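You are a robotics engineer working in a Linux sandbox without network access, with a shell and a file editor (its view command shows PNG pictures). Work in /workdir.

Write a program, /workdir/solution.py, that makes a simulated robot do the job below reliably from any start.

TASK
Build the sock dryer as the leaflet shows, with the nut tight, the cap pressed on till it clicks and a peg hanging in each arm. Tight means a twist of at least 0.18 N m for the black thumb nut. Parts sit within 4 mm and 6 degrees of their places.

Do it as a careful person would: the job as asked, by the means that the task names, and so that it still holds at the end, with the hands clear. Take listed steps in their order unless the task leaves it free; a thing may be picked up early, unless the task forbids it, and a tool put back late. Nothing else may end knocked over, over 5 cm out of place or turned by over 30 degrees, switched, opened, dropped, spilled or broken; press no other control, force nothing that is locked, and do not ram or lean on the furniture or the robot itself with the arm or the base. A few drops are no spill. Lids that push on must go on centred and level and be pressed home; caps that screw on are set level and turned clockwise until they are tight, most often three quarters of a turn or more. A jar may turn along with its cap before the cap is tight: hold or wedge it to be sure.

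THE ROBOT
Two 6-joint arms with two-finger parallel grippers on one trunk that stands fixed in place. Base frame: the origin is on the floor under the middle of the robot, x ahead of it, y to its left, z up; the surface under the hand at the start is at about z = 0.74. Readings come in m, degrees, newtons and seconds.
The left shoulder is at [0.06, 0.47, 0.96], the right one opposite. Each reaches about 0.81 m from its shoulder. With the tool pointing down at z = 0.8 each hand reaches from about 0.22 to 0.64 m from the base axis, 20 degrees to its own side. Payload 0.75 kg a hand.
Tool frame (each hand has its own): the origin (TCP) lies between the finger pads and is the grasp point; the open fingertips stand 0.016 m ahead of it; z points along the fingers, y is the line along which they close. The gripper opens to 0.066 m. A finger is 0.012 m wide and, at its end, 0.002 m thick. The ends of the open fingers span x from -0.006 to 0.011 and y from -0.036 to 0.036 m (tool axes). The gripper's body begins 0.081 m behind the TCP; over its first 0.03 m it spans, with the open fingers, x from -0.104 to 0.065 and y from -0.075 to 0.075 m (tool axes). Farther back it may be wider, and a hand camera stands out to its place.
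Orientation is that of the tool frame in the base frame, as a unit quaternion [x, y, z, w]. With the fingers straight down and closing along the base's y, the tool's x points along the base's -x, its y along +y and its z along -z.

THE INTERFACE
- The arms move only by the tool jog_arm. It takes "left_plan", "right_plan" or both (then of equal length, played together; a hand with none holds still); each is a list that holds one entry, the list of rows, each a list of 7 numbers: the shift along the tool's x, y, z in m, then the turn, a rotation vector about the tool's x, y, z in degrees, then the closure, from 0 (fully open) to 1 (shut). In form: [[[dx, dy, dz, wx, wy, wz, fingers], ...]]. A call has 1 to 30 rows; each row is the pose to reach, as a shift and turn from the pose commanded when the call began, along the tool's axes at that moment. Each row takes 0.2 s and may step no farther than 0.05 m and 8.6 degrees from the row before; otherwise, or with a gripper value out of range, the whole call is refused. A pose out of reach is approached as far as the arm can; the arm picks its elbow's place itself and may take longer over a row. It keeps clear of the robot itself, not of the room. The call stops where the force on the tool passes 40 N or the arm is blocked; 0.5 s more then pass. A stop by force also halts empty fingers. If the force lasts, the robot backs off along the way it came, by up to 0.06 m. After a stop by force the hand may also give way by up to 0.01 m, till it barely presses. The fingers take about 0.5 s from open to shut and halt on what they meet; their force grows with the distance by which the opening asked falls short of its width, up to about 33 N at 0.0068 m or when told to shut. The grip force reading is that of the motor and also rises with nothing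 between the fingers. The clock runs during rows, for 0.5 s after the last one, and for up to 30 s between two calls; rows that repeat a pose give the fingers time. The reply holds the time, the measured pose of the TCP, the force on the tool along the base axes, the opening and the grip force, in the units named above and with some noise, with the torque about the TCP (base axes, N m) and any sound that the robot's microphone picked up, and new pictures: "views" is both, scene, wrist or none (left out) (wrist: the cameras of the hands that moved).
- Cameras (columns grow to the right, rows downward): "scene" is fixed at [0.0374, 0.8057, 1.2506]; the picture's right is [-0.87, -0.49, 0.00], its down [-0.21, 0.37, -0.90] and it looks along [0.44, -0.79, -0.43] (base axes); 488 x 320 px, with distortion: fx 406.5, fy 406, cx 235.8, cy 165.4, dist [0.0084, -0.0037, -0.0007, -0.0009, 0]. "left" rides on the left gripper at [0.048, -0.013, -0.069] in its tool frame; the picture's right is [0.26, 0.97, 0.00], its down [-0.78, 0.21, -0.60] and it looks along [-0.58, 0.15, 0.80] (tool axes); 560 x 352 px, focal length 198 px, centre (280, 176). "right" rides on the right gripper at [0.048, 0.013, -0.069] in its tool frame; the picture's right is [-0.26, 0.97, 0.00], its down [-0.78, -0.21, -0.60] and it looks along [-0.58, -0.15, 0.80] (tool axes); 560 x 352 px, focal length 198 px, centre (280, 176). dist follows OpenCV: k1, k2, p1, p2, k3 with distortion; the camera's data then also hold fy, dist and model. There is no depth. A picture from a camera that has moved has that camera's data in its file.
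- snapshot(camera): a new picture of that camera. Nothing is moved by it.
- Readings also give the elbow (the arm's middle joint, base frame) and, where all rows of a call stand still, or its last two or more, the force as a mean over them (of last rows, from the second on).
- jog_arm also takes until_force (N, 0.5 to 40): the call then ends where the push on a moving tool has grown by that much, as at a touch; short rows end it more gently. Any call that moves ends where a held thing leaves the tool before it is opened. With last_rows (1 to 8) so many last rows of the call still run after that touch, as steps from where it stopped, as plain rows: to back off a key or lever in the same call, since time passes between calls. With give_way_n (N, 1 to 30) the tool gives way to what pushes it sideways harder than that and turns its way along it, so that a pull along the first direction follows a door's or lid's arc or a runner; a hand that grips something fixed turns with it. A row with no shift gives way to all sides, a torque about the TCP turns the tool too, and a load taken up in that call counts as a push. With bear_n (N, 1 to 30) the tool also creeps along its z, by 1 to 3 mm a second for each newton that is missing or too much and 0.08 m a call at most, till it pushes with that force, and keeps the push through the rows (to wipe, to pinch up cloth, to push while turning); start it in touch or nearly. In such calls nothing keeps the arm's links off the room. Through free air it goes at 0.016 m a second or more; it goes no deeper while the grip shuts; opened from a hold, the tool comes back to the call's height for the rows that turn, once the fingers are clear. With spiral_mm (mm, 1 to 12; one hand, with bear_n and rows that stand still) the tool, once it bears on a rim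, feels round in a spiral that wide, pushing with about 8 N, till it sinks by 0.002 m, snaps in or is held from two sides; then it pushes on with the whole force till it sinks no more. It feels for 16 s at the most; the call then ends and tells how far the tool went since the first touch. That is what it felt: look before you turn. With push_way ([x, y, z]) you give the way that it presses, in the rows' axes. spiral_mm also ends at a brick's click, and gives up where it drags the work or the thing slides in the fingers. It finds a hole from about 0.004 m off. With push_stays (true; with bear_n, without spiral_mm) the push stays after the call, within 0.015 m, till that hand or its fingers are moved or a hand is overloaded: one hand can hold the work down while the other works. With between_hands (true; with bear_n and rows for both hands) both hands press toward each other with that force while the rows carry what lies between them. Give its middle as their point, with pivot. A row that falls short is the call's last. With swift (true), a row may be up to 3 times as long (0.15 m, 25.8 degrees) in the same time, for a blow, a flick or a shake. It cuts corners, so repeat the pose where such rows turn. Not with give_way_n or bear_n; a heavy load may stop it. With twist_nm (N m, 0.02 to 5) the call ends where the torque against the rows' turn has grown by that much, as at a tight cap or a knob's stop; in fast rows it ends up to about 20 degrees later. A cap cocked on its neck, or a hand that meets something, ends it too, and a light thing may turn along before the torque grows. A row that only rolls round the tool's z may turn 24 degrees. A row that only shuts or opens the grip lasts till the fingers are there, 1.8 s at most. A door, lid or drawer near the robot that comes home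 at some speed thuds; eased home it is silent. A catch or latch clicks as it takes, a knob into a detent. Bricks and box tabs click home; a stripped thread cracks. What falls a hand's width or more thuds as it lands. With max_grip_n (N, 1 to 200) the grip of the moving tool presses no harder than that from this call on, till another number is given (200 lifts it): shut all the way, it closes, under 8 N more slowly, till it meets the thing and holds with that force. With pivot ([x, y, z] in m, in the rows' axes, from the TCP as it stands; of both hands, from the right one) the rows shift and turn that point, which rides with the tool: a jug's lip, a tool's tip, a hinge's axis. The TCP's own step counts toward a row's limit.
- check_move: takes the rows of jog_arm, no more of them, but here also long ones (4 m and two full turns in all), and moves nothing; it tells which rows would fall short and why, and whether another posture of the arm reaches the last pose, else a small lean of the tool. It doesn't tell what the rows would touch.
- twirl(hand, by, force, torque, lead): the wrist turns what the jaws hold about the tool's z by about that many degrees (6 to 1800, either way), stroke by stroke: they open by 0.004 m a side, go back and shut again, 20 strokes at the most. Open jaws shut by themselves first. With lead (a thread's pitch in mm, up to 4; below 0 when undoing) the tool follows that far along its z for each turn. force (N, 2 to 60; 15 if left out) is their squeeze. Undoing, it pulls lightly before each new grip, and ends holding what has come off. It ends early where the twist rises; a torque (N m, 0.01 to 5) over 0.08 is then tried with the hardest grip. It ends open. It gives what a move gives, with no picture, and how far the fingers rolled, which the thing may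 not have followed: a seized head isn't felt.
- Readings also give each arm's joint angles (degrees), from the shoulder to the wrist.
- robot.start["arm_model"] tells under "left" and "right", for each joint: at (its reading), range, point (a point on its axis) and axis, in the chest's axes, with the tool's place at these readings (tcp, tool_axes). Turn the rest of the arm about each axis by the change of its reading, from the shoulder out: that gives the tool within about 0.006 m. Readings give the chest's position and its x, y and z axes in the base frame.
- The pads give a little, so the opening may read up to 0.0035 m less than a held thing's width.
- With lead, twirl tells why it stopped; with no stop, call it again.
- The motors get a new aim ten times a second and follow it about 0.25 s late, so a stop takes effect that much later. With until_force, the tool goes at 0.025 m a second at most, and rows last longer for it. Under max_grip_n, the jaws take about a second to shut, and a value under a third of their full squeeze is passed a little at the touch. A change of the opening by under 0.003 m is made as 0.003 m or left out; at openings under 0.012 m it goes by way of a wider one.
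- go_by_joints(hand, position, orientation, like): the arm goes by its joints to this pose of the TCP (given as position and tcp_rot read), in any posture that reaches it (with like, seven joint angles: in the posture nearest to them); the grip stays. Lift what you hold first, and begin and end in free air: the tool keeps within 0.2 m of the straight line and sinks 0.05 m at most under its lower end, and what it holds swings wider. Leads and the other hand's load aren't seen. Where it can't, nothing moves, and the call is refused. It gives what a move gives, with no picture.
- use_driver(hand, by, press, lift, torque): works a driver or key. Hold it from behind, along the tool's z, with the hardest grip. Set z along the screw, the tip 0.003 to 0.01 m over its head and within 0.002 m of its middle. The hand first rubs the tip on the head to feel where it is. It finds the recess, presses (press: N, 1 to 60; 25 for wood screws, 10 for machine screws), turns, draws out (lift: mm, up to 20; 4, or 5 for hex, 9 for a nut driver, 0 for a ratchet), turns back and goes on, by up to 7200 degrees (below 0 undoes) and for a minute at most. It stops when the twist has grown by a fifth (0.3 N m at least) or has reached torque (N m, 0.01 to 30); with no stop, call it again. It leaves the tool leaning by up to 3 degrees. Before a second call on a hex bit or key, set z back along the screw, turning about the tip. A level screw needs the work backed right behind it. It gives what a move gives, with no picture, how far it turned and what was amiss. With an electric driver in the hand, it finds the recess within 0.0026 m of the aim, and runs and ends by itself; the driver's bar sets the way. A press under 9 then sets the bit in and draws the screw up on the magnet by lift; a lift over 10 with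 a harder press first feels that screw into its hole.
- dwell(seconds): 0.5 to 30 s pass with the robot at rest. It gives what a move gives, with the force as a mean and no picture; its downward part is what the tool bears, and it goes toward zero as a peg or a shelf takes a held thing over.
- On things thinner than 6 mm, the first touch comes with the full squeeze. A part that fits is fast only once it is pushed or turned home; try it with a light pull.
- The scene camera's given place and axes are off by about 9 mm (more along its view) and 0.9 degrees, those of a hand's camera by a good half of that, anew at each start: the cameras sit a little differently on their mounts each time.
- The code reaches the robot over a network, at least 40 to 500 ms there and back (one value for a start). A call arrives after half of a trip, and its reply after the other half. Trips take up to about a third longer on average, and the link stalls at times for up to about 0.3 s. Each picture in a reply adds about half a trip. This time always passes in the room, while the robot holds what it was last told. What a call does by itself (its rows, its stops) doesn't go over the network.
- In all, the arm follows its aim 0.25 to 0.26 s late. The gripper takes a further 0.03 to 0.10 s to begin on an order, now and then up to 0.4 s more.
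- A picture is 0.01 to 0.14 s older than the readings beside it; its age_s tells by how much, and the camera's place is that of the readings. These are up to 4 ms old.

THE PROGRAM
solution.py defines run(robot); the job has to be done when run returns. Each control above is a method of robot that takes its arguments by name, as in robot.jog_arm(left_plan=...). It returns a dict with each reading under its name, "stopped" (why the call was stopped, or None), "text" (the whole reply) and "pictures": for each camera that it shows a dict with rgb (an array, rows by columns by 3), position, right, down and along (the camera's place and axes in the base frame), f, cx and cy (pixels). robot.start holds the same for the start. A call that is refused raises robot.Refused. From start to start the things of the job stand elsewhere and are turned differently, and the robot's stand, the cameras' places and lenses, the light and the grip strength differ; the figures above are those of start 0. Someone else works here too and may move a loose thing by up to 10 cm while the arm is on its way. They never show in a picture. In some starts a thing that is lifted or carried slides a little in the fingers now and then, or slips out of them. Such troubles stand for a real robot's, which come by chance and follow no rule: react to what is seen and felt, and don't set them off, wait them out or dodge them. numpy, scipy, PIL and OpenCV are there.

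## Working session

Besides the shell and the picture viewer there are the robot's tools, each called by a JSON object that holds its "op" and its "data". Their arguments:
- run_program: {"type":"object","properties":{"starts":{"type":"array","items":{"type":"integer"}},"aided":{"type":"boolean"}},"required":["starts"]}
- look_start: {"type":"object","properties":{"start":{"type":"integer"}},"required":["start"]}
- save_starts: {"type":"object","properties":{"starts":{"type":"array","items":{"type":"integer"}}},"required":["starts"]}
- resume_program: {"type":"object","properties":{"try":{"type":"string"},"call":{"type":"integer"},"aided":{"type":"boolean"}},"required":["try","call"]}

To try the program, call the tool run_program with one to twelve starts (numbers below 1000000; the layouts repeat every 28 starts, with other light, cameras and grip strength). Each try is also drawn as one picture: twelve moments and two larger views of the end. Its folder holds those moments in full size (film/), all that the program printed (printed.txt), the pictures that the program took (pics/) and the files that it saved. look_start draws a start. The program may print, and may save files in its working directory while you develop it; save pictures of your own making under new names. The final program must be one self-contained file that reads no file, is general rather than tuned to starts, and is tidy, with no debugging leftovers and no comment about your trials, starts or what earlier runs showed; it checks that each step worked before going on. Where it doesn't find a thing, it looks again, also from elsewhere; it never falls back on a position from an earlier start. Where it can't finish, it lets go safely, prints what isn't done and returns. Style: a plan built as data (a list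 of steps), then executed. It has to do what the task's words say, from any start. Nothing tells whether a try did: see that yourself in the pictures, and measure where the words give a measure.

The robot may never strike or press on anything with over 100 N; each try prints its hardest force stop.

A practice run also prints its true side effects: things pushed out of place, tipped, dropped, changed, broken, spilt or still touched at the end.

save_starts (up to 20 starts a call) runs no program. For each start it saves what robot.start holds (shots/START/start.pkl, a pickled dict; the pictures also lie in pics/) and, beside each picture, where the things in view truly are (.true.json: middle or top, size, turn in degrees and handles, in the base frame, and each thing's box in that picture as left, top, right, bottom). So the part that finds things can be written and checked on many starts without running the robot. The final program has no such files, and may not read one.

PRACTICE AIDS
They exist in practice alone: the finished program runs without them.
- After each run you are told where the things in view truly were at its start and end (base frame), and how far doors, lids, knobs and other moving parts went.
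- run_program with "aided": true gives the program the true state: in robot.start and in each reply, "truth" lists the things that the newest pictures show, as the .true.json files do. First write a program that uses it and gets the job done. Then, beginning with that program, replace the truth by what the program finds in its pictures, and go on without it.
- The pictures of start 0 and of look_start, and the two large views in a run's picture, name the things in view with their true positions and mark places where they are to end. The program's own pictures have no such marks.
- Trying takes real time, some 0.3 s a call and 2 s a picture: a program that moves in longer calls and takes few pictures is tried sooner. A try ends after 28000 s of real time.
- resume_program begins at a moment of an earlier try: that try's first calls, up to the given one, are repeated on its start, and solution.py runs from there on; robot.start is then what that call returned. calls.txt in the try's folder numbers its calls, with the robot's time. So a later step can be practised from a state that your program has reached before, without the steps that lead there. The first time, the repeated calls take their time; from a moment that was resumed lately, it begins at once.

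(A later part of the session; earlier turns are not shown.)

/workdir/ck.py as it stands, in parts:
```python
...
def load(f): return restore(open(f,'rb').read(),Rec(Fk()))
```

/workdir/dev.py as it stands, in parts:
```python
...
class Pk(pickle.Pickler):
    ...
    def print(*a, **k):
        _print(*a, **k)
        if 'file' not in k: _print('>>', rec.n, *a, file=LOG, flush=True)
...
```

```bash
cd /workdir/runs; for s in 11 20 27 7 0; do echo == $s; sed -n '/CK 14/,$p' 028_start$s/trace.txt | grep "   take\|STOP\|NOTE\|>>\|CK\|accept\|pick" | cut -c1-170 | awk '!/no peg can/ || !seen[$4]++' | head -42; done
```

```text
== 11
CK 14 call 1286 t 2310 23:24:58
   pick 8.7s right {} skew 0 w 0.022 0.038 part [ 0.604 -0.545  0.789] pad [0.    0.    0.024] z [-0.06  0.68 -0.73] q [ -20.   51.   64.   32.   85. -126.]
   take 1297 right True 0.022 0.0215 [ 0.  -0.7  0.9  0.   0.3  0. ]
   accept True [-1.5  0.9  0.3] 1.0 0.84
CK 15 call 1336 t 2396 23:26:47
   pick 26.2s right {} skew 0 w 0.022 0.038 part [ 0.587 -0.309  0.789] pad [-0.     0.     0.024] z [-0.02  0.26 -0.97] q [ 16.  41.  75.  10.  61. -84.]
   take 1347 right False 0.022 0.0339 [-0.1  0.3 -0.3 -0.2 -0.1  0. ]
>> 1347 peg 2: the peg is not between the fingers
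   pick 15.2s right {} skew 0 w 0.022 0.038 part [ 0.597 -0.45   0.789] pad [0.    0.    0.024] z [-0.03  0.26 -0.96] q [  -0.   39.   78.   10.   65. -105.]
   take 1371 right True 0.022 0.0215 [ 0.5 -0.3  0.7 -0.  -0.1 -0.1]
   STOP 1373 jog_arm stopped in row 9 (right hand): the held thing left the tool; the commanded pose is now the measured one
   NOTE 1373 heard thud
>> 1373 peg 2: the peg slipped out of the right hand
   pick 28.3s right {} skew 0 w 0.022 0.038 part [ 0.594 -0.403  0.789] pad [-0.     0.     0.024] z [ 0.02 -0.25 -0.97] q [ 17.  42.  73. -22.  70. -72.]
   take 1398 right False 0.022 0.0343 [-0.1 -0.5 -1.3  0.2  0.2  0. ]
>> 1398 peg 2: the peg is not between the fingers
   pick 11.5s right {} skew 0 w 0.022 0.038 part [ 0.601 -0.497  0.789] pad [-0.     0.     0.024] z [ 0.06 -0.25 -0.97] q [  7.  38.  82. -24.  61. -86.]
   take 1423 right True 0.022 0.0215 [-0.9  0.3  1.5  0.1  0.2 -0.2]
   accept True [ 1.3 -1.   0.5] 2.0 0.87
CK 16 call 1459 t 2686 23:32:06
   pick 16.6s right {} skew 0 w 0.022 0.038 part [ 0.59  -0.356  0.789] pad [0.    0.    0.024] z [-0.03  0.5  -0.87] q [   5.   41.   79.   27.   63. -106.]
   take 1470 right False 0.022 0.0339 [-0.1  0.6 -0.4 -0.  -0.2 -0. ]
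>> 1470 peg 3: the peg is not between the fingers
>> 1565 peg 3: no peg can be taken
   pick 15.7s right {'daring': True} skew 2 w 0.022 0.031 part [ 0.224 -0.209  0.747] pad [0.002 0.003 0.022] z [-0.24 -0.08 -0.97] q [ 55.  29. 115.   5.  49.  69.]
>> 2122 peg 3: the peg is not where it was
   pick 18.5s right {'daring': True} skew 26 w 0.022 0.056 part [ 0.635 -0.297  0.766] pad [0.002 0.001 0.023] z [ 0.35  0.36 -0.87] q [ 17.  45.  82.  20.  29. 136.]
>> 2137 peg 3: the peg is not where it was
   pick 12.7s right {'daring': True} skew 5 w 0.022 0.034 part [ 0.646 -0.302  0.762] pad [0.    0.    0.025] z [ 0.31 -0.   -0.95] q [ 23.  52.  66. -18.  47. 149.]
>> 2152 peg 3: the peg is not where it was
CK 17 call 2164 t 4190 23:51:40
>> 2164 FAILED 17 peg 3
>> 2243 peg 4: no peg can be taken
CK 18 call 3123 t 6123 00:12:20
>> 3123 FAILED 18 peg 4
>> 3203 peg 5: no peg can be taken
CK 19 call 4085 t 8043 00:32:55
>> 4085 FAILED 19 peg 5
>> 4165 peg 6: no peg can be taken
   pick 11.7s right {} skew 0 w 0.022 0.038 part [ 0.253 -0.094  0.762] pad [-0.    -0.     0.024] z [-0.09 -0.22 -0.97] q [67. 47. 72. -6. 75. 19.]
>> 4248 peg 6: the peg is not where it was
   STOP 4408 jog_arm stopped in row 4 (right hand): the force on the tool passed its limit at 40 N (the readings are from after the stop); the commanded pose is now the m
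== 20
CK 14 call 1338 t 2334 23:25:52
   pick 12.1s right {} skew 0 w 0.022 0.038 part [ 0.575 -0.523  0.789] pad [0.    0.    0.024] z [-0.02  0.71 -0.7 ] q [-18.  52.  66.  40.  85.  61.]
   take 1349 right False 0.022 0.0339 [ 0.   0.6  0.5 -0.2 -0.3  0.4]
>> 1349 peg 1: the peg is not between the fingers
   pick 18.1s right {} skew 0 w 0.022 0.038 part [ 0.281 -0.504  0.757] pad [ 0.    -0.     0.024] z [ 0.25  0.64 -0.73] q [ -45.   25.  149.   58.   48. -148.]
>> 1368 peg 1: the peg is not where it was
   pick 15.2s right {} skew 0 w 0.022 0.038 part [ 0.575 -0.429  0.789] pad [-0.     0.     0.024] z [ 0.02  0.71 -0.7 ] q [  -8.   45.   78.   46.   73. -115.]
   take 1389 right True 0.022 0.0215 [ 0.2  0.9  0.7 -0.2  0.  -0.1]
   accept True [-0.6  1.9  0.3] 1.2 0.82
CK 15 call 1425 t 2518 23:29:14
   pick 23.9s right {} skew 0 w 0.022 0.038 part [ 0.575 -0.57   0.789] pad [0.    0.    0.024] z [-0.    0.27 -0.96] q [-14.  43.  72.  14.  71.  71.]
   take 1435 right False 0.022 0.0339 [-0.1 -0.9  1.   0.1  0.2  0.2]
>> 1435 peg 2: the peg is not between the fingers
   NOTE 1436 right hand out of reach, approached as far as the arm can row 1 (row 1: the arm can't take that pose from this posture; short by 0.0 m and 3.0 degrees)
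   pick 11.3s right {} skew 0 w 0.022 0.038 part [ 0.575 -0.476  0.789] pad [ 0.    -0.     0.024] z [-0.01  0.5  -0.87] q [  -8.   43.   75.   29.   72. -109.]
   take 1460 right False 0.022 0.0339 [-0.7  0.4 -0.8 -0.1 -0.2  0.2]
>> 1460 peg 2: the peg is not between the fingers
   pick 22.4s right {} skew 0 w 0.022 0.038 part [ 0.575 -0.335  0.789] pad [ 0.    -0.     0.024] z [ 0.02  0.5  -0.87] q [  8.  41.  78.  32.  61. -93.]
   take 1484 right True 0.022 0.0215 [ 0.1  0.1  0.3 -0.1  0.1 -0.2]
   accept True [0.7 0.8 0.2] 0.6 0.76
CK 16 call 1517 t 2710 23:32:53
   pick 29.4s right {} skew 0 w 0.022 0.038 part [ 0.575 -0.382  0.789] pad [-0.    -0.     0.024] z [ 0.02  0.7  -0.71] q [  -2.   44.   80.   47.   69. -111.]
   take 1528 right True 0.022 0.0215 [-0.2  0.9  0.1 -0.2  0.2 -0.2]
   accept True [ 0.  -1.3  0.5] 0.4 0.82
CK 17 call 1561 t 2789 23:34:24
>> 1643 peg 4: no peg can be taken
   pick 26.0s left {} skew 0 w 0.0072 0.023 part [0.291 0.239 0.761] pad [ 0.    -0.     0.004] z [ 0.31  0.18 -0.93] q [-55.  18. 136.  37.  32. -26.]
>> 1851 peg 4: the peg is not where it was
   pick 12.5s right {} skew 0 w 0.022 0.038 part [ 0.275 -0.253  0.767] pad [-0.    -0.     0.024] z [ 0.    0.02 -1.  ] q [ 53.  21. 122.  -3.  37. -23.]
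>> 2025 peg 4: the peg is not where it was
== 27
CK 14 call 1193 t 2020 23:22:15
   pick 33.6s right {} skew 0 w 0.022 0.038 part [ 0.553 -0.321  0.789] pad [-0.    -0.     0.024] z [-0.01 -0.   -1.  ] q [ 20.  46.  65.  -2.  71. -65.]
   take 1203 right True 0.022 0.0216 [-0.5  0.7 -0.1 -0.2 -0.  -0.1]
>> 1207 peg 1: the peg needs a new grip
   pick 7.2s left {} skew 0 w 0.022 0.038 part [ 0.347 -0.136  0.779] pad [-0.     0.     0.024] z [ 0.61 -0.36 -0.71] q [-74.  56.  59.  50.  43. -75.]
   take 1235 left True 0.022 0.0216 [ 0.3  0.3  0.1 -0.  -0.1  0.3]
   accept True [ 1.  -0.4  0.5] 0.3 0.87
CK 15 call 1276 t 2191 23:24:52
   pick 8.7s right {} skew 0 w 0.022 0.038 part [ 0.55  -0.368  0.789] pad [0.    0.    0.024] z [ 0.03  0.86 -0.5 ] q [-6. 53. 74. 59. 80. 59.]
   take 1286 right False 0.022 0.0341 [ 0.3 -0.2  0.3  0.   0.   0.4]
>> 1286 peg 2: the peg is not between the fingers
   pick 12.6s right {} skew 0 w 0.022 0.038 part [ 0.556 -0.274  0.789] pad [-0.    -0.     0.024] z [ 0.08  0.7  -0.71] q [   9.   45.   78.   51.   61. -102.]
   take 1311 right True 0.022 0.0218 [-0.  -0.1  0.4 -0.1 -0.1 -0.1]
   accept True [-0.8 -0.4  0.3] 0.2 0.8
CK 16 call 1343 t 2322 23:27:01
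   pick 52.2s right {} skew 0 w 0.022 0.038 part [ 0.546 -0.415  0.789] pad [0.    0.    0.024] z [ 0.11  0.86 -0.51] q [-11.  52.  76.  59.  79.  59.]
   take 1354 right False 0.022 0.0343 [ 1.   0.5  0.5 -0.2  0.3 -0.1]
>> 1354 peg 3: the peg is not between the fingers
   pick 19.1s right {} skew 0 w 0.022 0.038 part [ 0.254 -0.296  0.757] pad [ 0.    -0.     0.024] z [-0.03 -0.34 -0.94] q [ 52.  24. 123. -17.  52. 161.]
>> 1374 peg 3: the peg is not where it was
   pick 37.3s right {} skew 0 w 0.0072 0.023 part [ 0.243 -0.336  0.771] pad [ 0.    -0.     0.004] z [ 0.53 -0.16 -0.83] q [ 62.  13. 156.  90. -31. -16.]
>> 1389 peg 3: the peg is not where it was
   pick 57.6s right {} skew 0 w 0.022 0.038 part [ 0.604 -0.363  0.775] pad [-0.    -0.     0.024] z [ 0.12 -0.02 -0.99] q [  15.   50.   60.   -4.   65. -121.]
>> 1404 peg 3: the peg is not where it was
   pick 47.4s right {} skew 0 w 0.022 0.038 part [ 0.559 -0.227  0.789] pad [ 0.    -0.     0.024] z [ 0.03  0.25 -0.97] q [ 24.  49.  59.  13.  67. -64.]
   take 1424 right True 0.022 0.0218 [ 0.3 -0.3  0.6 -0.2 -0.  -0. ]
>> 1428 peg 3: the peg needs a new grip
   pick 27.9s right {} skew 0 w 0.022 0.038 part [ 0.36  -0.12   0.758] pad [-0.     0.     0.024] z [ 0.11  0.04 -0.99] q [  51.   38.   91.   -7.   46. -148.]
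>> 1442 peg 3: no free way for the right arm
   pick 28.9s right {} skew 0 w 0.022 0.038 part [ 0.36  -0.12   0.758] pad [-0.     0.     0.024] z [ 0.11  0.04 -0.99] q [  51.   38.   91.   -7.   46. -148.]
   pick 15.7s left {} skew 0 w 0.022 0.038 part [ 0.361 -0.12   0.761] pad [-0.     0.     0.024] z [ 0.55 -0.31 -0.78] q [-69.  58.  60.  43.  40.  58.]
>> 1448 peg 3: no free way for the left arm
   pick 16.2s left {} skew 0 w 0.022 0.038 part [ 0.361 -0.12   0.761] pad [-0.     0.     0.024] z [ 0.55 -0.31 -0.78] q [-69.  58.  60.  43.  40.  58.]
>> 1448 peg 3: no free way for the left arm
   pick 14.2s left {} skew 0 w 0.022 0.038 part [ 0.361 -0.12   0.761] pad [-0.     0.     0.024] z [ 0.55 -0.31 -0.78] q [-69.  58.  60.  43.  40.  58.]
>> 1448 peg 3: no free way for the left arm
   pick 14.8s left {} skew 0 w 0.022 0.038 part [ 0.361 -0.12   0.761] pad [-0.     0.     0.024] z [ 0.55 -0.31 -0.78] q [-69.  58.  60.  43.  40.  58.]
   take 1460 left True 0.022 0.0216 [-0.2 -3.3  1.7  0.5 -0.1 -0.5]
   accept True [-1.3 -0.3  0.6] 0.2 0.82
CK 17 call 1491 t 2823 23:38:27
   pick 14.9s right {} skew 0 w 0.022 0.038 part [ 0.563 -0.18   0.789] pad [0.    0.    0.024] z [ 0.01  0.51 -0.86] q [ 23.  52.  58.  31.  64. -78.]
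   take 1501 right True 0.022 0.0216 [ 0.2 -0.5  0.1  0.3 -0.1  0.1]
== 7
CK 14 call 1133 t 2127 23:19:58
>> 1133 FAILED 14 cap
>> 1138 clear: the cap needs a new grip
   pick 27.8s right {} skew 0 w 0.022 0.038 part [ 0.515 -0.343  0.789] pad [-0.     0.     0.024] z [-0.06  0.86 -0.5 ] q [  -6.   45.   90.   61.   76. -133.]
   take 1150 right False 0.022 0.0339 [-1.   0.4  0.6  0.  -0.2  0.1]
>> 1150 peg 1: the peg is not between the fingers
   pick 9.9s right {} skew 0 w 0.022 0.038 part [ 0.515 -0.391  0.789] pad [0.    0.    0.024] z [ 0.02  0.86 -0.51] q [ -13.   43.   93.   61.   76. -134.]
   take 1175 right False 0.022 0.0339 [-1.2 -0.7 -0.1  0.   0.3  0.2]
>> 1175 peg 1: the peg is not between the fingers
   pick 33.7s right {} skew 0 w 0.022 0.038 part [ 0.515 -0.296  0.789] pad [0.    0.    0.024] z [ 0.    0.86 -0.5 ] q [-1. 43. 95. 68. 69. 47.]
   take 1200 right False 0.022 0.0339 [-0.5 -0.3  1.1 -0.2  0.  -0.2]
>> 1200 peg 1: the peg is not between the fingers
   pick 30.8s right {} skew 0 w 0.022 0.038 part [ 0.515 -0.249  0.789] pad [-0.    -0.     0.024] z [-0.01 -0.   -1.  ] q [ 27.  39.  77.   0.  64. -54.]
   take 1224 right True 0.022 0.0213 [ 0.8 -0.6 -0.2  0.1  0.1  0.2]
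>> 1228 peg 1: the peg needs a new grip
   pick 13.0s left {} skew 0 w 0.022 0.038 part [ 0.292 -0.12   0.779] pad [-0.    -0.     0.024] z [ 0.41 -0.29 -0.86] q [-76.  53.  59.  28.  47. -51.]
   pick 15.7s left {} skew 0 w 0.022 0.038 part [ 0.292 -0.119  0.78 ] pad [-0.    -0.     0.024] z [ 0.44 -0.27 -0.86] q [-77.  53.  59.  31.  49. -56.]
   take 1256 left True 0.022 0.0213 [-0.1 -0.3 -0.7 -0.  -0.2  0.2]
>> 1269 peg 1: the peg has shifted in the hand
   accept True [ 0.3  0.1 -0. ] 0.3 0.77
CK 15 call 1304 t 2572 23:27:29
   pick 23.8s right {} skew 0 w 0.022 0.038 part [ 0.515 -0.155  0.789] pad [0.    0.    0.024] z [ 0.01  0.7  -0.71] q [  21.   41.   86.   58.   51. -104.]
   take 1315 right True 0.022 0.0213 [-0.6 -0.3 -0.4  0.  -0.  -0.1]
   accept True [0.4 0.2 0.2] 0.6 0.81
CK 16 call 1346 t 2655 23:29:06
   pick 54.7s right {} skew 0 w 0.022 0.038 part [ 0.515 -0.202  0.789] pad [-0.     0.     0.024] z [ 0.03  0.7  -0.71] q [15. 38. 93. 59. 52. 68.]
   take 1359 right False 0.022 0.0339 [ 2.  -1.7  2.2  0.4  0.  -0. ]
>> 1359 peg 3: the peg is not between the fingers
   pick 47.6s right {} skew 30 w 0.022 0.059 part [ 0.212 -0.169  0.755] pad [0.    0.    0.024] z [-0.3  -0.36 -0.88] q [61. 42. 92.  6. 75. 14.]
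>> 1377 peg 3: the peg is not where it was
>> 1377 peg 3: no free way for the right arm
   pick 26.8s right {} skew 0 w 0.022 0.038 part [ 0.565 -0.198  0.767] pad [-0.    -0.     0.024] z [ 0.33 -0.11 -0.94] q [  34.   49.   68.  -20.   53. -133.]
>> 1393 peg 3: the peg is not where it was
   pick 16.8s right {} skew 0 w 0.022 0.038 part [ 0.241 -0.316  0.764] pad [ 0.    -0.     0.024] z [-0.62  0.51 -0.59] q [  9.  31. 128.  40.  69.  19.]
>> 1409 peg 3: the peg is not where it was
   NOTE 1413 right hand out of reach, approached as far as the arm can row 13 (row 13: the arm would meet the robot's body; short by 0.005 m and 5.0 degrees)
>> 1413 peg 3: the right arm was stopped
>> 1413 peg 3: the right arm cannot go on (it found no way there; nothing moved)
>> 1413 peg 3: the right arm cannot go on (it found no way there; nothing moved)
>> 1413 peg 3: the right arm cannot go on (it found no way there; nothing moved)
>> 1413 peg 3: the right arm cannot go on (it found no way there; nothing moved)
>> 1413 peg 3: the right arm cannot go on (it found no way there; nothing moved)
== 0
CK 14 call 1231 t 2130 23:22:42
>> 1231 FAILED 14 cap
>> 1231 clear: no free way for the left arm
>> 1231 clear: no free way for the left arm
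>> 1231 clear: no free way for the left arm
   pick 5.9s right {} skew 0 w 0.022 0.038 part [ 0.555 -0.443  0.789] pad [-0.     0.     0.024] z [-0.1   0.7  -0.71] q [-14.  52.  65.  42.  86.  56.]
>> 1231 peg 1: no free way for the left arm
   pick 6.0s right {} skew 0 w 0.022 0.038 part [ 0.555 -0.443  0.789] pad [-0.     0.     0.024] z [-0.1   0.7  -0.71] q [-14.  52.  65.  42.  86.  56.]
>> 1231 peg 1: no free way for the left arm
   pick 5.9s right {} skew 0 w 0.022 0.038 part [ 0.555 -0.443  0.789] pad [-0.     0.     0.024] z [-0.1   0.7  -0.71] q [-14.  52.  65.  42.  86.  56.]
>> 1231 peg 1: no free way for the left arm
   pick 5.6s right {} skew 0 w 0.022 0.038 part [ 0.555 -0.443  0.789] pad [-0.     0.     0.024] z [-0.1   0.7  -0.71] q [-14.  52.  65.  42.  86.  56.]
>> 1231 peg 1: no free way for the left arm
   pick 6.1s right {} skew 0 w 0.022 0.038 part [ 0.555 -0.443  0.789] pad [-0.     0.     0.024] z [-0.1   0.7  -0.71] q [-14.  52.  65.  42.  86.  56.]
>> 1231 peg 1: no free way for the left arm
   pick 6.8s right {} skew 0 w 0.022 0.038 part [ 0.555 -0.443  0.789] pad [-0.     0.     0.024] z [-0.1   0.7  -0.71] q [-14.  52.  65.  42.  86.  56.]
>> 1231 peg 1: no free way for the left arm
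   pick 7.8s right {} skew 0 w 0.022 0.038 part [ 0.555 -0.443  0.789] pad [-0.     0.     0.024] z [-0.1   0.7  -0.71] q [-14.  52.  65.  42.  86.  56.]
>> 1231 peg 1: no free way for the left arm
   pick 7.0s right {} skew 0 w 0.022 0.038 part [ 0.555 -0.443  0.789] pad [-0.     0.     0.024] z [-0.1   0.7  -0.71] q [-14.  52.  65.  42.  86.  56.]
>> 1231 peg 1: no free way for the left arm
   pick 6.1s right {} skew 0 w 0.022 0.038 part [ 0.555 -0.443  0.789] pad [-0.     0.     0.024] z [-0.1   0.7  -0.71] q [-14.  52.  65.  42.  86.  56.]
>> 1231 peg 1: no free way for the left arm
   pick 6.5s right {} skew 0 w 0.022 0.038 part [ 0.555 -0.443  0.789] pad [-0.     0.     0.024] z [-0.1   0.7  -0.71] q [-14.  52.  65.  42.  86.  56.]
>> 1231 peg 1: no free way for the left arm
   pick 7.5s right {} skew 0 w 0.022 0.038 part [ 0.555 -0.443  0.789] pad [-0.     0.     0.024] z [-0.1   0.7  -0.71] q [-14.  52.  65.  42.  86.  56.]
>> 1231 peg 1: no free way for the left arm
   pick 6.9s right {} skew 0 w 0.022 0.038 part [ 0.555 -0.443  0.789] pad [-0.     0.     0.024] z [-0.1   0.7  -0.71] q [-14.  52.  65.  42.  86.  56.]
>> 1231 peg 1: no free way for the left arm
CK 15 call 1231 t 2130 23:25:14
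>> 1231 FAILED 15 peg 1
>> 1231 clear: no free way for the left arm
>> 1231 clear: no free way for the left arm
>> 1231 clear: no free way for the left arm
   pick 12.1s right {} skew 0 w 0.022 0.038 part [ 0.555 -0.35   0.789] pad [ 0.    -0.     0.024] z [ 0.06  0.5  -0.87] q [  2.  40.  82.  36.  60. -99.]
>> 1231 peg 2: no free way for the left arm
   pick 17.3s right {} skew 0 w 0.022 0.038 part [ 0.555 -0.35   0.789] pad [ 0.    -0.     0.024] z [ 0.06  0.5  -0.87] q [  2.  40.  82.  36.  60. -99.]
>> 1231 peg 2: no free way for the left arm
   pick 9.9s right {} skew 0 w 0.022 0.038 part [ 0.555 -0.35   0.789] pad [ 0.    -0.     0.024] z [ 0.06  0.5  -0.87] q [  2.  40.  82.  36.  60. -99.]
>> 1231 peg 2: no free way for the left arm
   pick 9.9s right {} skew 0 w 0.022 0.038 part [ 0.555 -0.35   0.789] pad [ 0.    -0.     0.024] z [ 0.06  0.5  -0.87] q [  2.  40.  82.  36.  60. -99.]
>> 1231 peg 2: no free way for the left arm
```

```bash
cd /workdir/runs; sed -n '/CK 03/,$p' 028_start19/trace.txt | grep -v "sight [0-9]*  stand" | cut -c1-170 | head -75
```

```text
CK 03 call 274 t 526 22:47:54
   pick 58.4s right {} skew 0 w 0.058 0.066 part [ 0.431 -0.244  0.761] pad [-0.  0. -0.] z [ 0.27 -0.58 -0.77] q [ 48.  46.  88. -40.  69. -48.]
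   sight 279 hub 0.88 [-0.2 -0.1 -0.3  0.2  0.3  0.9] stand 0.33 [-1.4  1.1  0.3] r 0.4 0.1s
   take 287 right True 0.058 0.0569 [-1.9  0.2 -0.2  0.  -0.2 -0.6]
   from_hand 1.4s right (np.int64(1), (array([0., 0., 0.]), np.float64(0.058)))
   sight 293 hub 0.69 [-0.1 -0.  -0.  -0.3 -0.7  0.7] stand 0.83 [-0.6  0.   0.5] r 0.2 l 1.3 0.6s
   take 299 left True 0.058 0.0565 [-0.5 -0.7 -0.1  0.4 -0.2  0.4]
   sight 304 hub 0.82 [ 0.3  0.6 -0.2 -0.1 -0.4  2.1] stand 0.80 [-0.5  0.   0.6] l 0.9 r 0.8 0.6s
   from_hand 0.0s left (0, (array([-58.,  48.,  56.,  35.,  35., -50.]), np.float64(0.907)))
   sight 310 hub 0.81 [ 0.3 -1.5 -0.4  0.2  1.5 47.1] stand 0.74 [-0.  -0.2 -0.5] l 0.8 r 0.6 0.6s
>> 310 hub: the hub has shifted in the hand
   from_hand 0.0s left (0, (array([-45.,  49.,  53., -41.,  41.,  56.]), np.float64(0.907)))
   sight 317 hub 0.71 [0.5 0.2 0.5 0.1 0.2 1.7] stand 0.81 [ 0.7 -0.2 -0.4] l 1.0 r 1.0 0.6s
   sight 324 hub 0.61 [ 0.   0.   0.  -0.1 -0.   2.1] stand 0.83 [ 1.3 -0.6 -0.5] l 0.1 r 0.5 0.6s
   rub 332 0.4 [ 0.3 -1.1 79.9] [ 0.1 -0.  76.7]
   rub 351 0.4 [ 0.6 -1.9 32.4] [-0.4 -1.  29.3]
   rub 354 0.4 [ 0.2 -0.3 29.2] [ 0.3 -0.5 30.1]
   rub 356 1.2 [ 0.3 -0.5 30.1] [-0.2  0.3 23.1]
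   lower 363 True [ 0.4  0.3 80.2] [ 0.4 -0.4  1.3]
   sight 366 hub 0.64 [-0.5 -0.3  0.1  0.3 -1.4  1.9] stand 0.72 [ 2.1 -1.2  0. ] l 0.3 r 1.3 0.7s
   sight 371 hub 0.59 [-0.2  0.4  1.1  0.2  0.2  4.7] stand 0.84 [ 2.2 -1.   0.3] l 0.4 r 0.4 1.0s
   accept True [ 0.1 -0.   1.1] 0.4 0.59
CK 04 call 371 t 752 22:52:00
   pick 0.4s left {} skew 0 w 0.0129 0.029 part [0.629 0.277 0.749] pad [-0.005 -0.     0.01 ] z [ 0.1  -0.16 -0.98] q [ -15.   65.   41.   -8.   67. -119.]
   sight 377 arm 0.77 [ 1.3  1.4  0.3 -1.   0.4 -3.6] stand 0.00 [ 2.2 -1.   0.3] l 1.3 0.4s
   take 383 left True 0.0129 0.0128 [ 0.4  0.9 -1.1 -0.1 -0.1  0. ]
   from_hand 0.0s left (0, (array([ -36.,   56.,   65.,   57.,  -48., -138.]), np.float64(0.916)))
   sight 389 arm 0.71 [-0.8 -0.3  0.  -0.7 -0.1  3.8] stand 0.87 [ 1.  -1.   0.5] l 1.0 r 1.0 0.7s
   sight 395 arm 0.79 [-0.1 -1.5 -0.4 -1.5  0.2 -1.6] stand 0.88 [ 0.9 -0.9  0.5] l 0.5 r 0.4 0.9s
   rub 404 0.4 [ 0.8 -0.1 18.5] [ 0.9 -0.4 18.3]
   rub 406 1.2 [ 0.9 -0.4 18.3] [-1.4 -0.9 18. ]
   rub 409 2.0 [-1.4 -0.9 18. ] [-2.6 -0.2 18.2]
   lower 410 False [ 0.7  0.3 23.9] [-2.3 -0.1 18.6]
   sight 414 arm 0.74 [-0.3 -0.1  0.2  0.4  0.5 -0.1] stand 0.88 [ 0.9 -0.8  0.8] l 0.3 r 0.3 0.8s
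   sight 419 arm 0.75 [-0.4 -0.  -0.1  0.3 -0.   0.1] stand 0.88 [ 0.6 -1.   0.5] l 0.5 r 0.5 0.7s
   rub 428 0.4 [ 1.4  0.  18.9] [ 0.4 -0.4 18.8]
   rub 430 1.2 [ 0.4 -0.4 18.8] [-1.1  0.3 18.6]
   rub 433 2.0 [-1.1  0.3 18.6] [-1.7 -0.2 18.7]
   lower 434 False [-0.1 -0.2 22.9] [-1.4 -0.2 18.9]
   sight 439 arm 0.75 [ 0.2 -0.3  0.2 -0.1 -0.  -0. ] stand 0.82 [ 0.7 -1.3  1.5] l 0.4 r 0.6 0.7s
   rub 447 0.4 [ 2.   0.4 18.5] [ 1.6  0.6 18.6]
   rub 449 1.2 [ 1.6  0.6 18.6] [ 0.3  0.6 18.5]
   rub 452 2.0 [ 0.3  0.6 18.5] [-1.5  0.8 18.6]
   lower 453 False [-1.3  0.3 20. ] [-1.5  0.8 18.8]
   sight 457 arm 0.76 [ 0.4 -0.2 -0.1  0.3  0.2 -0.1] stand 0.83 [ 0.7 -1.2  1.5] l 0.5 r 0.7 0.6s
   sight 464 arm 0.75 [-0.3  0.2 -0.3 -0.1 -0.2 -0.2] stand 0.83 [ 0.6 -1.1  1.4] l 0.5 r 0.3 0.6s
   rub 473 0.4 [ 1.7  0.4 18.7] [ 1.4  0.7 18.8]
   rub 475 1.2 [ 1.4  0.7 18.8] [-1.2 -0.1 18.7]
   rub 478 2.0 [-1.2 -0.1 18.7] [-1.8  0.8 18.8]
   lower 479 False [-0.5 -0.2 23.9] [-1.9  0.9 19.3]
>> 480 arm 1: the arm does not go in
   from_hand 0.0s left (0, (array([ -35.,   55.,   65.,   62.,  -49., -142.]), np.float64(0.916)))
   sight 487 arm 0.78 [-0.8  0.3  0.7  0.9 -1.   1.2] stand 0.91 [-1.1 -1.7  0.9] l 1.1 r 0.5 2.0s
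   sight 494 arm 0.80 [ 0.4 -0.3 -0.7 -0.4 -0.   0. ] stand 0.87 [-1.7 -1.9  0.7] l 0.7 r 0.2 0.7s
   rub 502 0.4 [ 1.   0.  17.9] [ 0.9  0.5 17.9]
   rub 504 1.2 [ 0.9  0.5 17.9] [-0.6 -0.1 18. ]
   rub 507 2.0 [-0.6 -0.1 18. ] [-2.1 -0.4 17.8]
   lower 508 False [-0.6 -0.8 23.2] [-2.2 -0.7 17.9]
   sight 512 arm 0.82 [ 0.3 -0.1  0.4  0.2  0.2  0.1] stand 0.89 [-2.2 -1.8  1. ] l 0.5 r 0.4 0.2s
   sight 519 arm 0.79 [-0.5 -0.1 -0.4 -0.1  0.  -0. ] stand 0.88 [-2.6 -1.9  0.9] l 0.5 r 0.2 0.8s
   rub 525 0.4 [ 1.5 -0.1 18.2] [ 2.3  1.2 18.1]
   rub 527 1.2 [ 2.3  1.2 18.1] [-0.7 -0.5 18.2]
   rub 530 2.0 [-0.7 -0.5 18.2] [-1.6 -0.5 18.3]
   lower 531 False [ 0.2  0.3 22. ] [-1.6 -0.5 18.4]
   sight 536 arm 0.78 [ 0.2 -0.   0.  -0.1  0.1 -0. ] stand 0.82 [-2.6 -2.1  0.7] l 0.3 r 0.8 0.7s
   rub 542 0.4 [ 0.3 -0.1 18.3] [ 0.4  0.3 18.4]
   rub 544 1.2 [ 0.4  0.3 18.4] [-0.7 -0.5 18.3]
   rub 547 2.0 [-0.7 -0.5 18.3] [-2.3 -0.4 18.4]
   lower 548 False [ 0.1  0.1 21.1] [-2.1 -0.4 18.6]
   sight 552 arm 0.85 [-0.1 -0.4 -0.1 -0.2  0.1  0.1] stand 0.85 [-2.8 -2.3  0.9] l 0.3 r 0.6 0.2s
   rub 559 0.4 [ 0.8 -0.2 18.4] [ 0.8  0.9 18.5]
   rub 561 1.2 [ 0.8  0.9 18.5] [-1.2  0.1 18.3]
   rub 564 2.0 [-1.2  0.1 18.3] [-2.8  0.4 18.5]
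   lower 565 False [ 0.4 -0.3 22.1] [-3.   0.4 18.8]
>> 566 arm 1: the arm does not go in
```

```bash
cd /workdir; cat sh.py off.py ck.py | head -80; python3 sh.py 028_start19 310 324 371 419
```

```text
import sys,cv2,numpy as np,glob
run=glob.glob(f'runs/{sys.argv[1]}*')[0] if not sys.argv[1].startswith('runs') else sys.argv[1]
sc=0.7
ims=[]
for n in sys.argv[2:]:
    if n.startswith('s='): sc=float(n[2:]); continue
    im=cv2.imread(f'{run}/o{int(n):04d}.jpg')
    for k in range(im.shape[1]//1120):
        t=cv2.resize(im[:,k*1120:(k+1)*1120],None,fx=sc,fy=sc,interpolation=cv2.INTER_AREA); cv2.putText(t,n,(5,20),0,.7,(0,255,255),2); ims.append(t)
ims+=[0*ims[0]]*(len(ims)%2)
cv2.imwrite('v/a.png',np.vstack([np.hstack(ims[i:i+2]) for i in range(0,len(ims),2)]))
from ck import *
KIND={'peg dish':'dish','mast sleeve':'sleeve','dryer hub':'hub','dryer arm':'arm','hanging peg':'peg','clamp disc':'disc','black thumb nut':'nut','mast cap':'cap'}
def logged(run):
    run=glob.glob(f'runs/{run}')[0]
    log,Fk.start=pickle.load(open(run+'/log.pkl','rb'))
    return run,log
def pictures_of(b,log,lo,hi):
    out=[]
    for n,name,kw,r in log:
        if n>hi: break
        if 'left_position' in r and n>=lo-3:
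            for a in b.arms: a.read(r)
        if n>=lo:
            for c,p in r.get('pictures',{}).items():
                q=Picture(b.arms[c=='right'],{**p,'rgb':cv2.imdecode(p['rgb'],1)}); q.n=n; q.truth=r.get('truth',[]); out.append(q)
    return out
def truth_of(pictures):
    T=[]
    for p in pictures[::-1]:
        for t in p.truth:
            if not any(u['name']==t['name'] and norm(np.array(u['centre'])-t['centre'])<.006 for u in T): T.append(t)
    return T
def surveyed(run):
    run,log=logged(run); b=Builder(Rec(Fk())); n=pickle_n(run,'00'); P=pictures_of(b,log,1,n)
    first=P[:-14]
    b.layout=find_board(first); align(first,b.layout,40)
    b.board,b.stand=Thing('board',b.layout),Thing('mast',b.layout)
    b.loose=[Thing('peg', b.layout @ at(0.0755, -0.175 - 0.047 * k, 0.789) @ turn(2, np.pi / 2)) for k in range(6)]
    align(P,b.layout,7)
    return b,P
def pickle_n(run,k): return load(f'{run}/ck_{k}.pkl').robot.n
def shift_of(b,T):
    pegs=[t['centre'] for t in T if t['name']=='hanging peg']
    return b.layout[:3,3]-[pegs[0][0]-.076,max(p[1] for p in pegs)+.175,0]
def sheet(ims,cols,out='v/a.png'):
    ims=list(ims)+[0*ims[0]]*(-len(ims)%cols); cv2.imwrite(out,np.vstack([np.hstack(ims[i:i+cols]) for i in range(0,len(ims),cols)]))
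def crop(p,thing,things=(),half=70,sc=3):
    im=overlay(p,[thing],thing,sc); u=np.clip(p.project(thing.place[None])[0][0],half,p.size-half).astype(int)*sc
    return im[u[1]-half*sc:u[1]+half*sc,u[0]-half*sc:u[0]+half*sc]
_logs={}
def dump(run,name):
    if run not in _logs: _logs.clear(); _logs[run]=logged(run)
    d,log=_logs[run]; u=pickle.Unpickler(open(f'{d}/{name}.pkl','rb')); rec=Rec(Fk())
    u.persistent_load=lambda i: rec if i[0]=='robot' else SHAPES[i[1]] if i[0]=='shape' else globals()[i[1]]
    x,rec.n=u.load(); b=x[0]
    keep=[(a.q,a.width) for a in b.arms]; P=[]
    for n in x[-1]:
        p=pictures_of(b,log,*[n if name[0]=='s' else n[0]]*2)[0]; P.append(p)
        if name[0]=='g': p.fingers; p.local=n[1]
    for a,k in zip(b.arms,keep): a.q,a.width=k
    return (b,P,*x[1:-1])
import glob,sys
for f in sorted(glob.glob('src/[a-k]_*.py')): exec(compile(open(f).read(),f,'exec'))
exec(open('dev.py').read())
class Fk:
    start=None; Refused=KeyError
def load(f): return restore(open(f,'rb').read(),Rec(Fk()))
```

View /workdir/v/a.png

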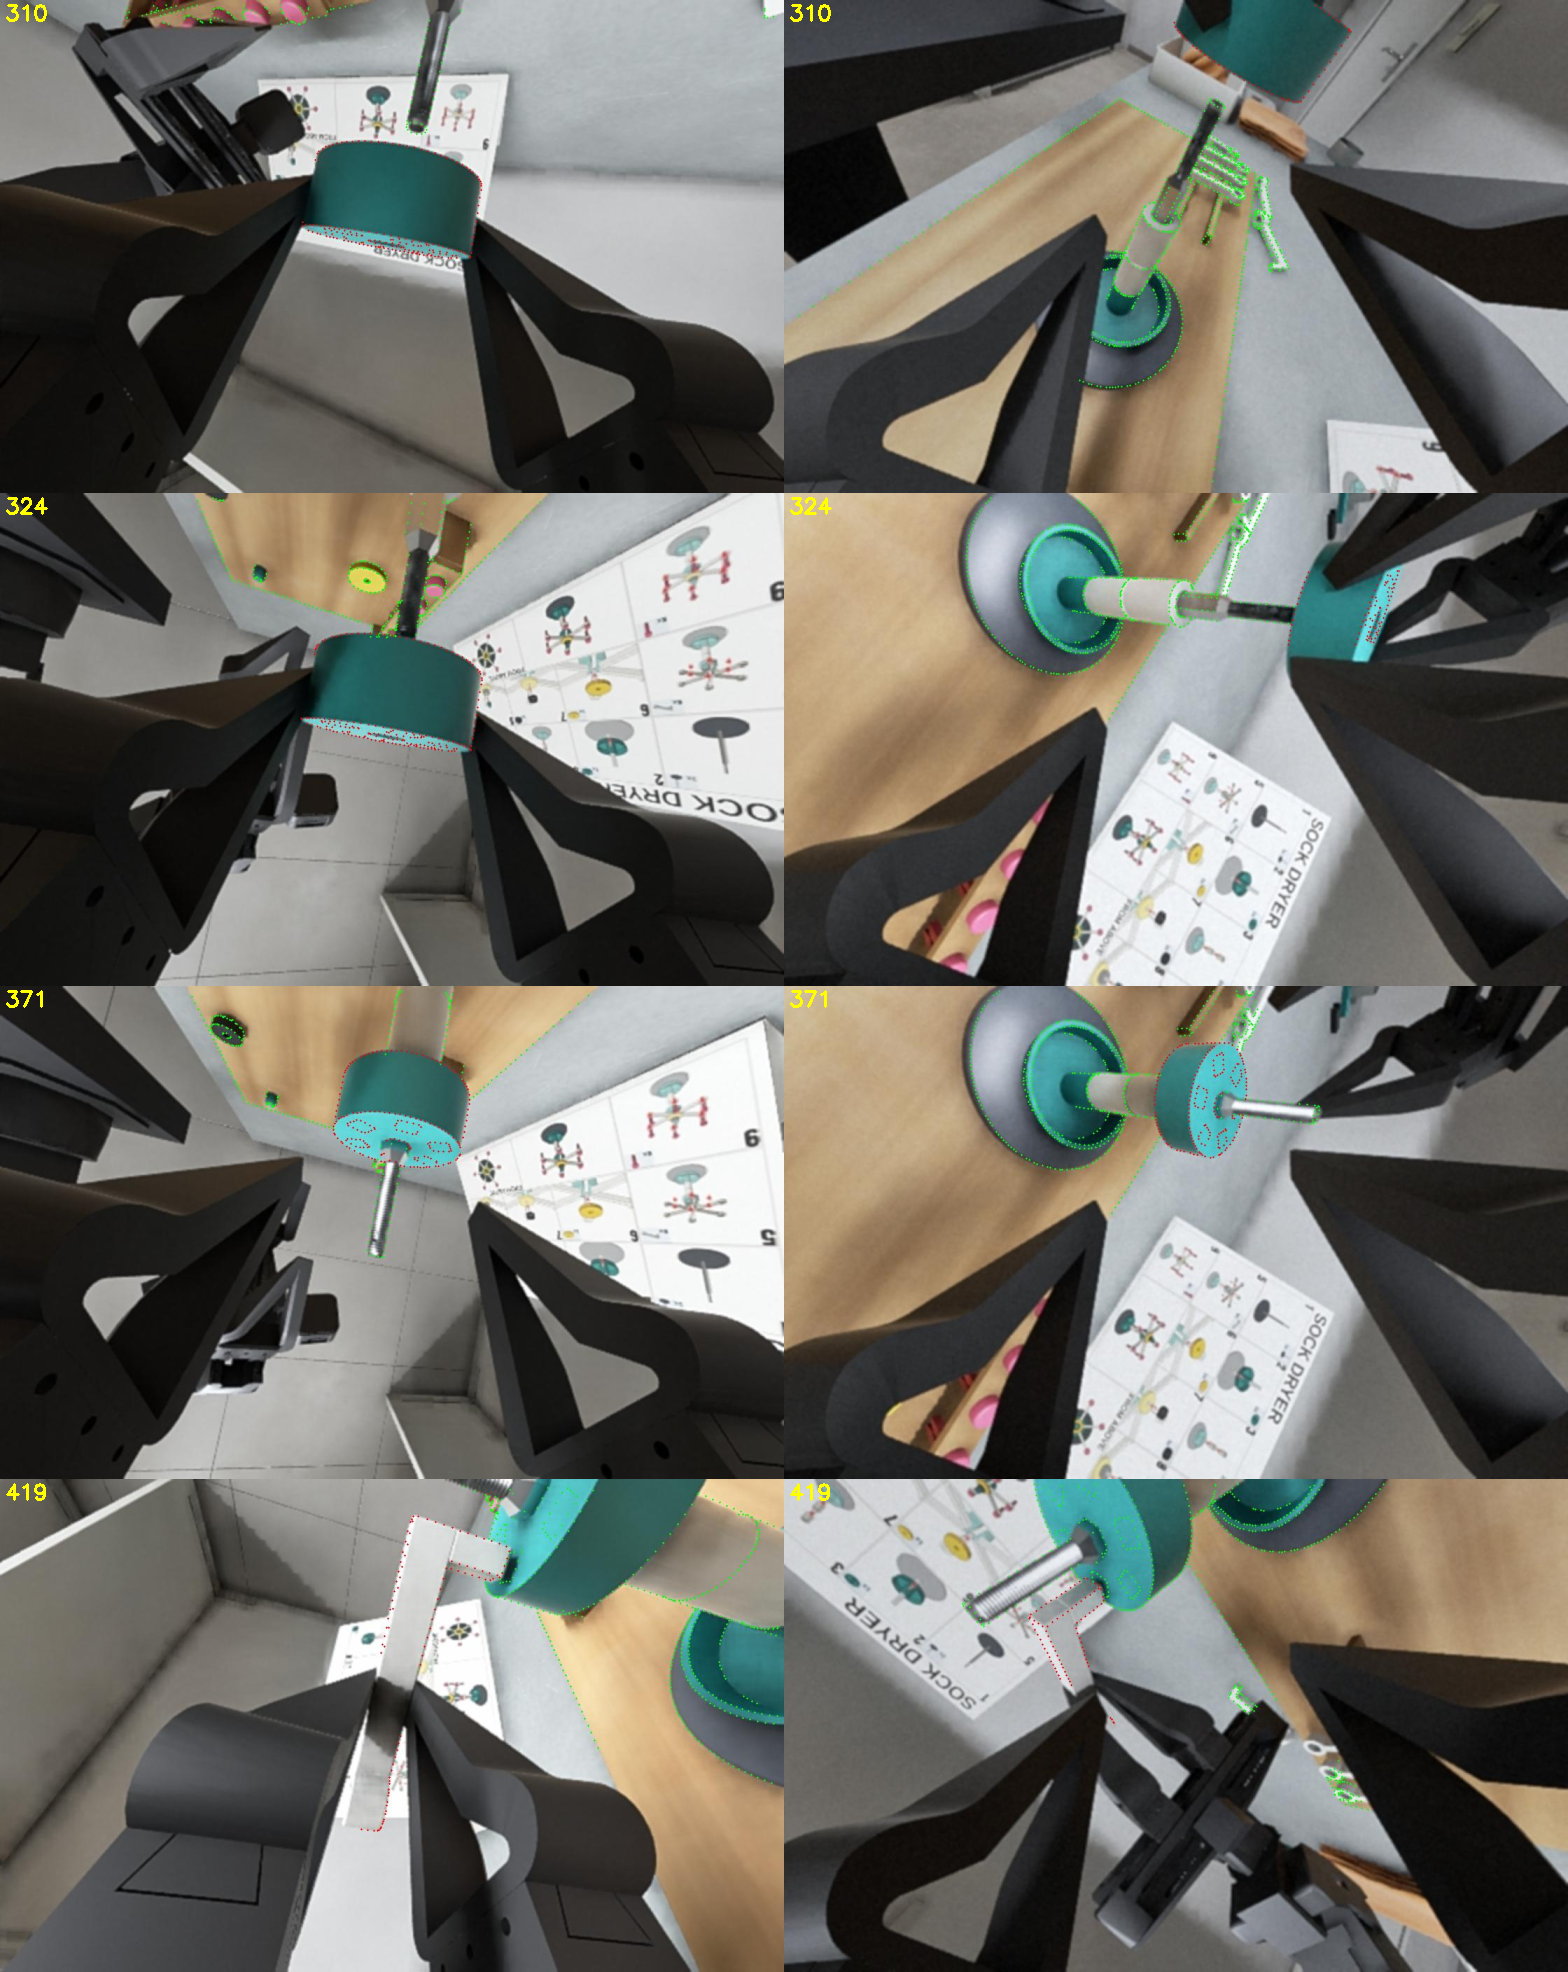

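```bash
cd /workdir; python3 sh.py 028_start19 279 293 304 s=0.6; grep "gather" runs/028_start19/trace.txt | head -3; python3 - <<'E'
import json,glob
for s in range(30):
    for f in glob.glob(f'shots/{s}/**/*.true.json',recursive=True):
        d=json.load(open(f))
        d=d if isinstance(d,list) else d.get('things',d)
        h=[t for t in d if 'hub' in t.get('name','')]
        if h: print(s,{k:v for k,v in h[0].items() if k not in('box','name')}); break
E
```

```text
   gather 83 24 dish:0.91 hub:0.83 disc:0.90 arm:0.92 arm:0.89 arm:0.89 arm:0.84 arm:0.93 arm:0.74 sleeve:0.93 sleeve:0.92 nut:0.87 cap:0.76 missing []
   gather 83 24 missing []
0 {'centre': [0.339, -0.248, 0.761], 'size': [0.058, 0.058, 0.024], 'yaw': 121.0, 'tilt': 0, 'foot_top_z': [0.749, 0.773]}
1 {'centre': [0.404, -0.242, 0.761], 'size': [0.058, 0.058, 0.024], 'yaw': 124.0, 'tilt': 0, 'foot_top_z': [0.749, 0.773]}
2 {'centre': [0.506, -0.338, 0.761], 'size': [0.058, 0.058, 0.024], 'yaw': 176.0, 'tilt': 0, 'foot_top_z': [0.749, 0.773]}
3 {'centre': [0.5, -0.218, 0.761], 'size': [0.058, 0.058, 0.024], 'yaw': 47.0, 'tilt': 0, 'foot_top_z': [0.749, 0.773]}
4 {'centre': [0.396, -0.25, 0.761], 'size': [0.058, 0.058, 0.024], 'yaw': 31.0, 'tilt': 0, 'foot_top_z': [0.749, 0.773]}
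5 {'centre': [0.436, -0.207, 0.761], 'size': [0.058, 0.058, 0.024], 'yaw': 159.0, 'tilt': 0, 'foot_top_z': [0.749, 0.773]}
6 {'centre': [0.343, -0.249, 0.761], 'size': [0.058, 0.058, 0.024], 'yaw': 178.0, 'tilt': 0, 'foot_top_z': [0.749, 0.773]}
7 {'centre': [0.443, -0.241, 0.761], 'size': [0.058, 0.058, 0.024], 'yaw': -107.0, 'tilt': 0, 'foot_top_z': [0.749, 0.773]}
8 {'centre': [0.459, -0.253, 0.761], 'size': [0.058, 0.058, 0.024], 'yaw': -50.0, 'tilt': 0, 'foot_top_z': [0.749, 0.773]}
9 {'centre': [0.362, -0.362, 0.761], 'size': [0.058, 0.058, 0.024], 'yaw': -94.0, 'tilt': 0, 'foot_top_z': [0.749, 0.773]}
10 {'centre': [0.527, -0.225, 0.761], 'size': [0.058, 0.058, 0.024], 'yaw': -92.0, 'tilt': 0, 'foot_top_z': [0.749, 0.773]}
11 {'centre': [0.325, -0.301, 0.761], 'size': [0.058, 0.058, 0.024], 'yaw': 118.0, 'tilt': 0, 'foot_top_z': [0.749, 0.773]}
12 {'centre': [0.421, -0.148, 0.761], 'size': [0.058, 0.058, 0.024], 'yaw': -12.0, 'tilt': 0, 'foot_top_z': [0.749, 0.773]}
13 {'centre': [0.359, -0.239, 0.761], 'size': [0.058, 0.058, 0.024], 'yaw': 45.0, 'tilt': 0, 'foot_top_z': [0.749, 0.773]}
14 {'centre': [0.468, -0.277, 0.761], 'size': [0.058, 0.058, 0.024], 'yaw': -129.0, 'tilt': 0, 'foot_top_z': [0.749, 0.773]}
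15 {'centre': [0.421, -0.269, 0.761], 'size': [0.058, 0.058, 0.024], 'yaw': -171.0, 'tilt': 0, 'foot_top_z': [0.749, 0.773]}
16 {'centre': [0.463, -0.196, 0.761], 'size': [0.058, 0.058, 0.024], 'yaw': 100.0, 'tilt': 0, 'foot_top_z': [0.749, 0.773]}
17 {'centre': [0.518, -0.241, 0.761], 'size': [0.058, 0.058, 0.024], 'yaw': 156.0, 'tilt': 0, 'foot_top_z': [0.749, 0.773]}
18 {'centre': [0.38, -0.296, 0.761], 'size': [0.058, 0.058, 0.024], 'yaw': 138.0, 'tilt': 0, 'foot_top_z': [0.749, 0.773]}
19 {'centre': [0.437, -0.244, 0.761], 'size': [0.058, 0.058, 0.024], 'yaw': -171.0, 'tilt': 0, 'foot_top_z': [0.749, 0.773]}
20 {'centre': [0.422, -0.352, 0.761], 'size': [0.058, 0.058, 0.024], 'yaw': -17.0, 'tilt': 0, 'foot_top_z': [0.749, 0.773]}
21 {'centre': [0.319, -0.297, 0.761], 'size': [0.058, 0.058, 0.024], 'yaw': 105.0, 'tilt': 0, 'foot_top_z': [0.749, 0.773]}
22 {'centre': [0.513, -0.167, 0.761], 'size': [0.058, 0.058, 0.024], 'yaw': 133.0, 'tilt': 0, 'foot_top_z': [0.749, 0.773]}
23 {'centre': [0.494, -0.299, 0.761], 'size': [0.058, 0.058, 0.024], 'yaw': -90.0, 'tilt': 0, 'foot_top_z': [0.749, 0.773]}
24 {'centre': [0.449, -0.288, 0.761], 'size': [0.058, 0.058, 0.024], 'yaw': -16.0, 'tilt': 0, 'foot_top_z': [0.749, 0.773]}
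25 {'centre': [0.422, -0.295, 0.761], 'size': [0.058, 0.058, 0.024], 'yaw': 7.0, 'tilt': 0, 'foot_top_z': [0.749, 0.773]}
26 {'centre': [0.595, -0.144, 0.761], 'size': [0.058, 0.058, 0.024], 'yaw': 43.0, 'tilt': 0, 'foot_top_z': [0.749, 0.773]}
27 {'centre': [0.471, -0.183, 0.761], 'size': [0.058, 0.058, 0.024], 'yaw': 175.0, 'tilt': 0, 'foot_top_z': [0.749, 0.773]}
28 {'centre': [0.339, -0.248, 0.761], 'size': [0.058, 0.058, 0.024], 'yaw': 121.0, 'tilt': 0, 'foot_top_z': [0.749, 0.773]}
29 {'centre': [0.404, -0.242, 0.761], 'size': [0.058, 0.058, 0.024], 'yaw': 124.0, 'tilt': 0, 'foot_top_z': [0.749, 0.773]}
```

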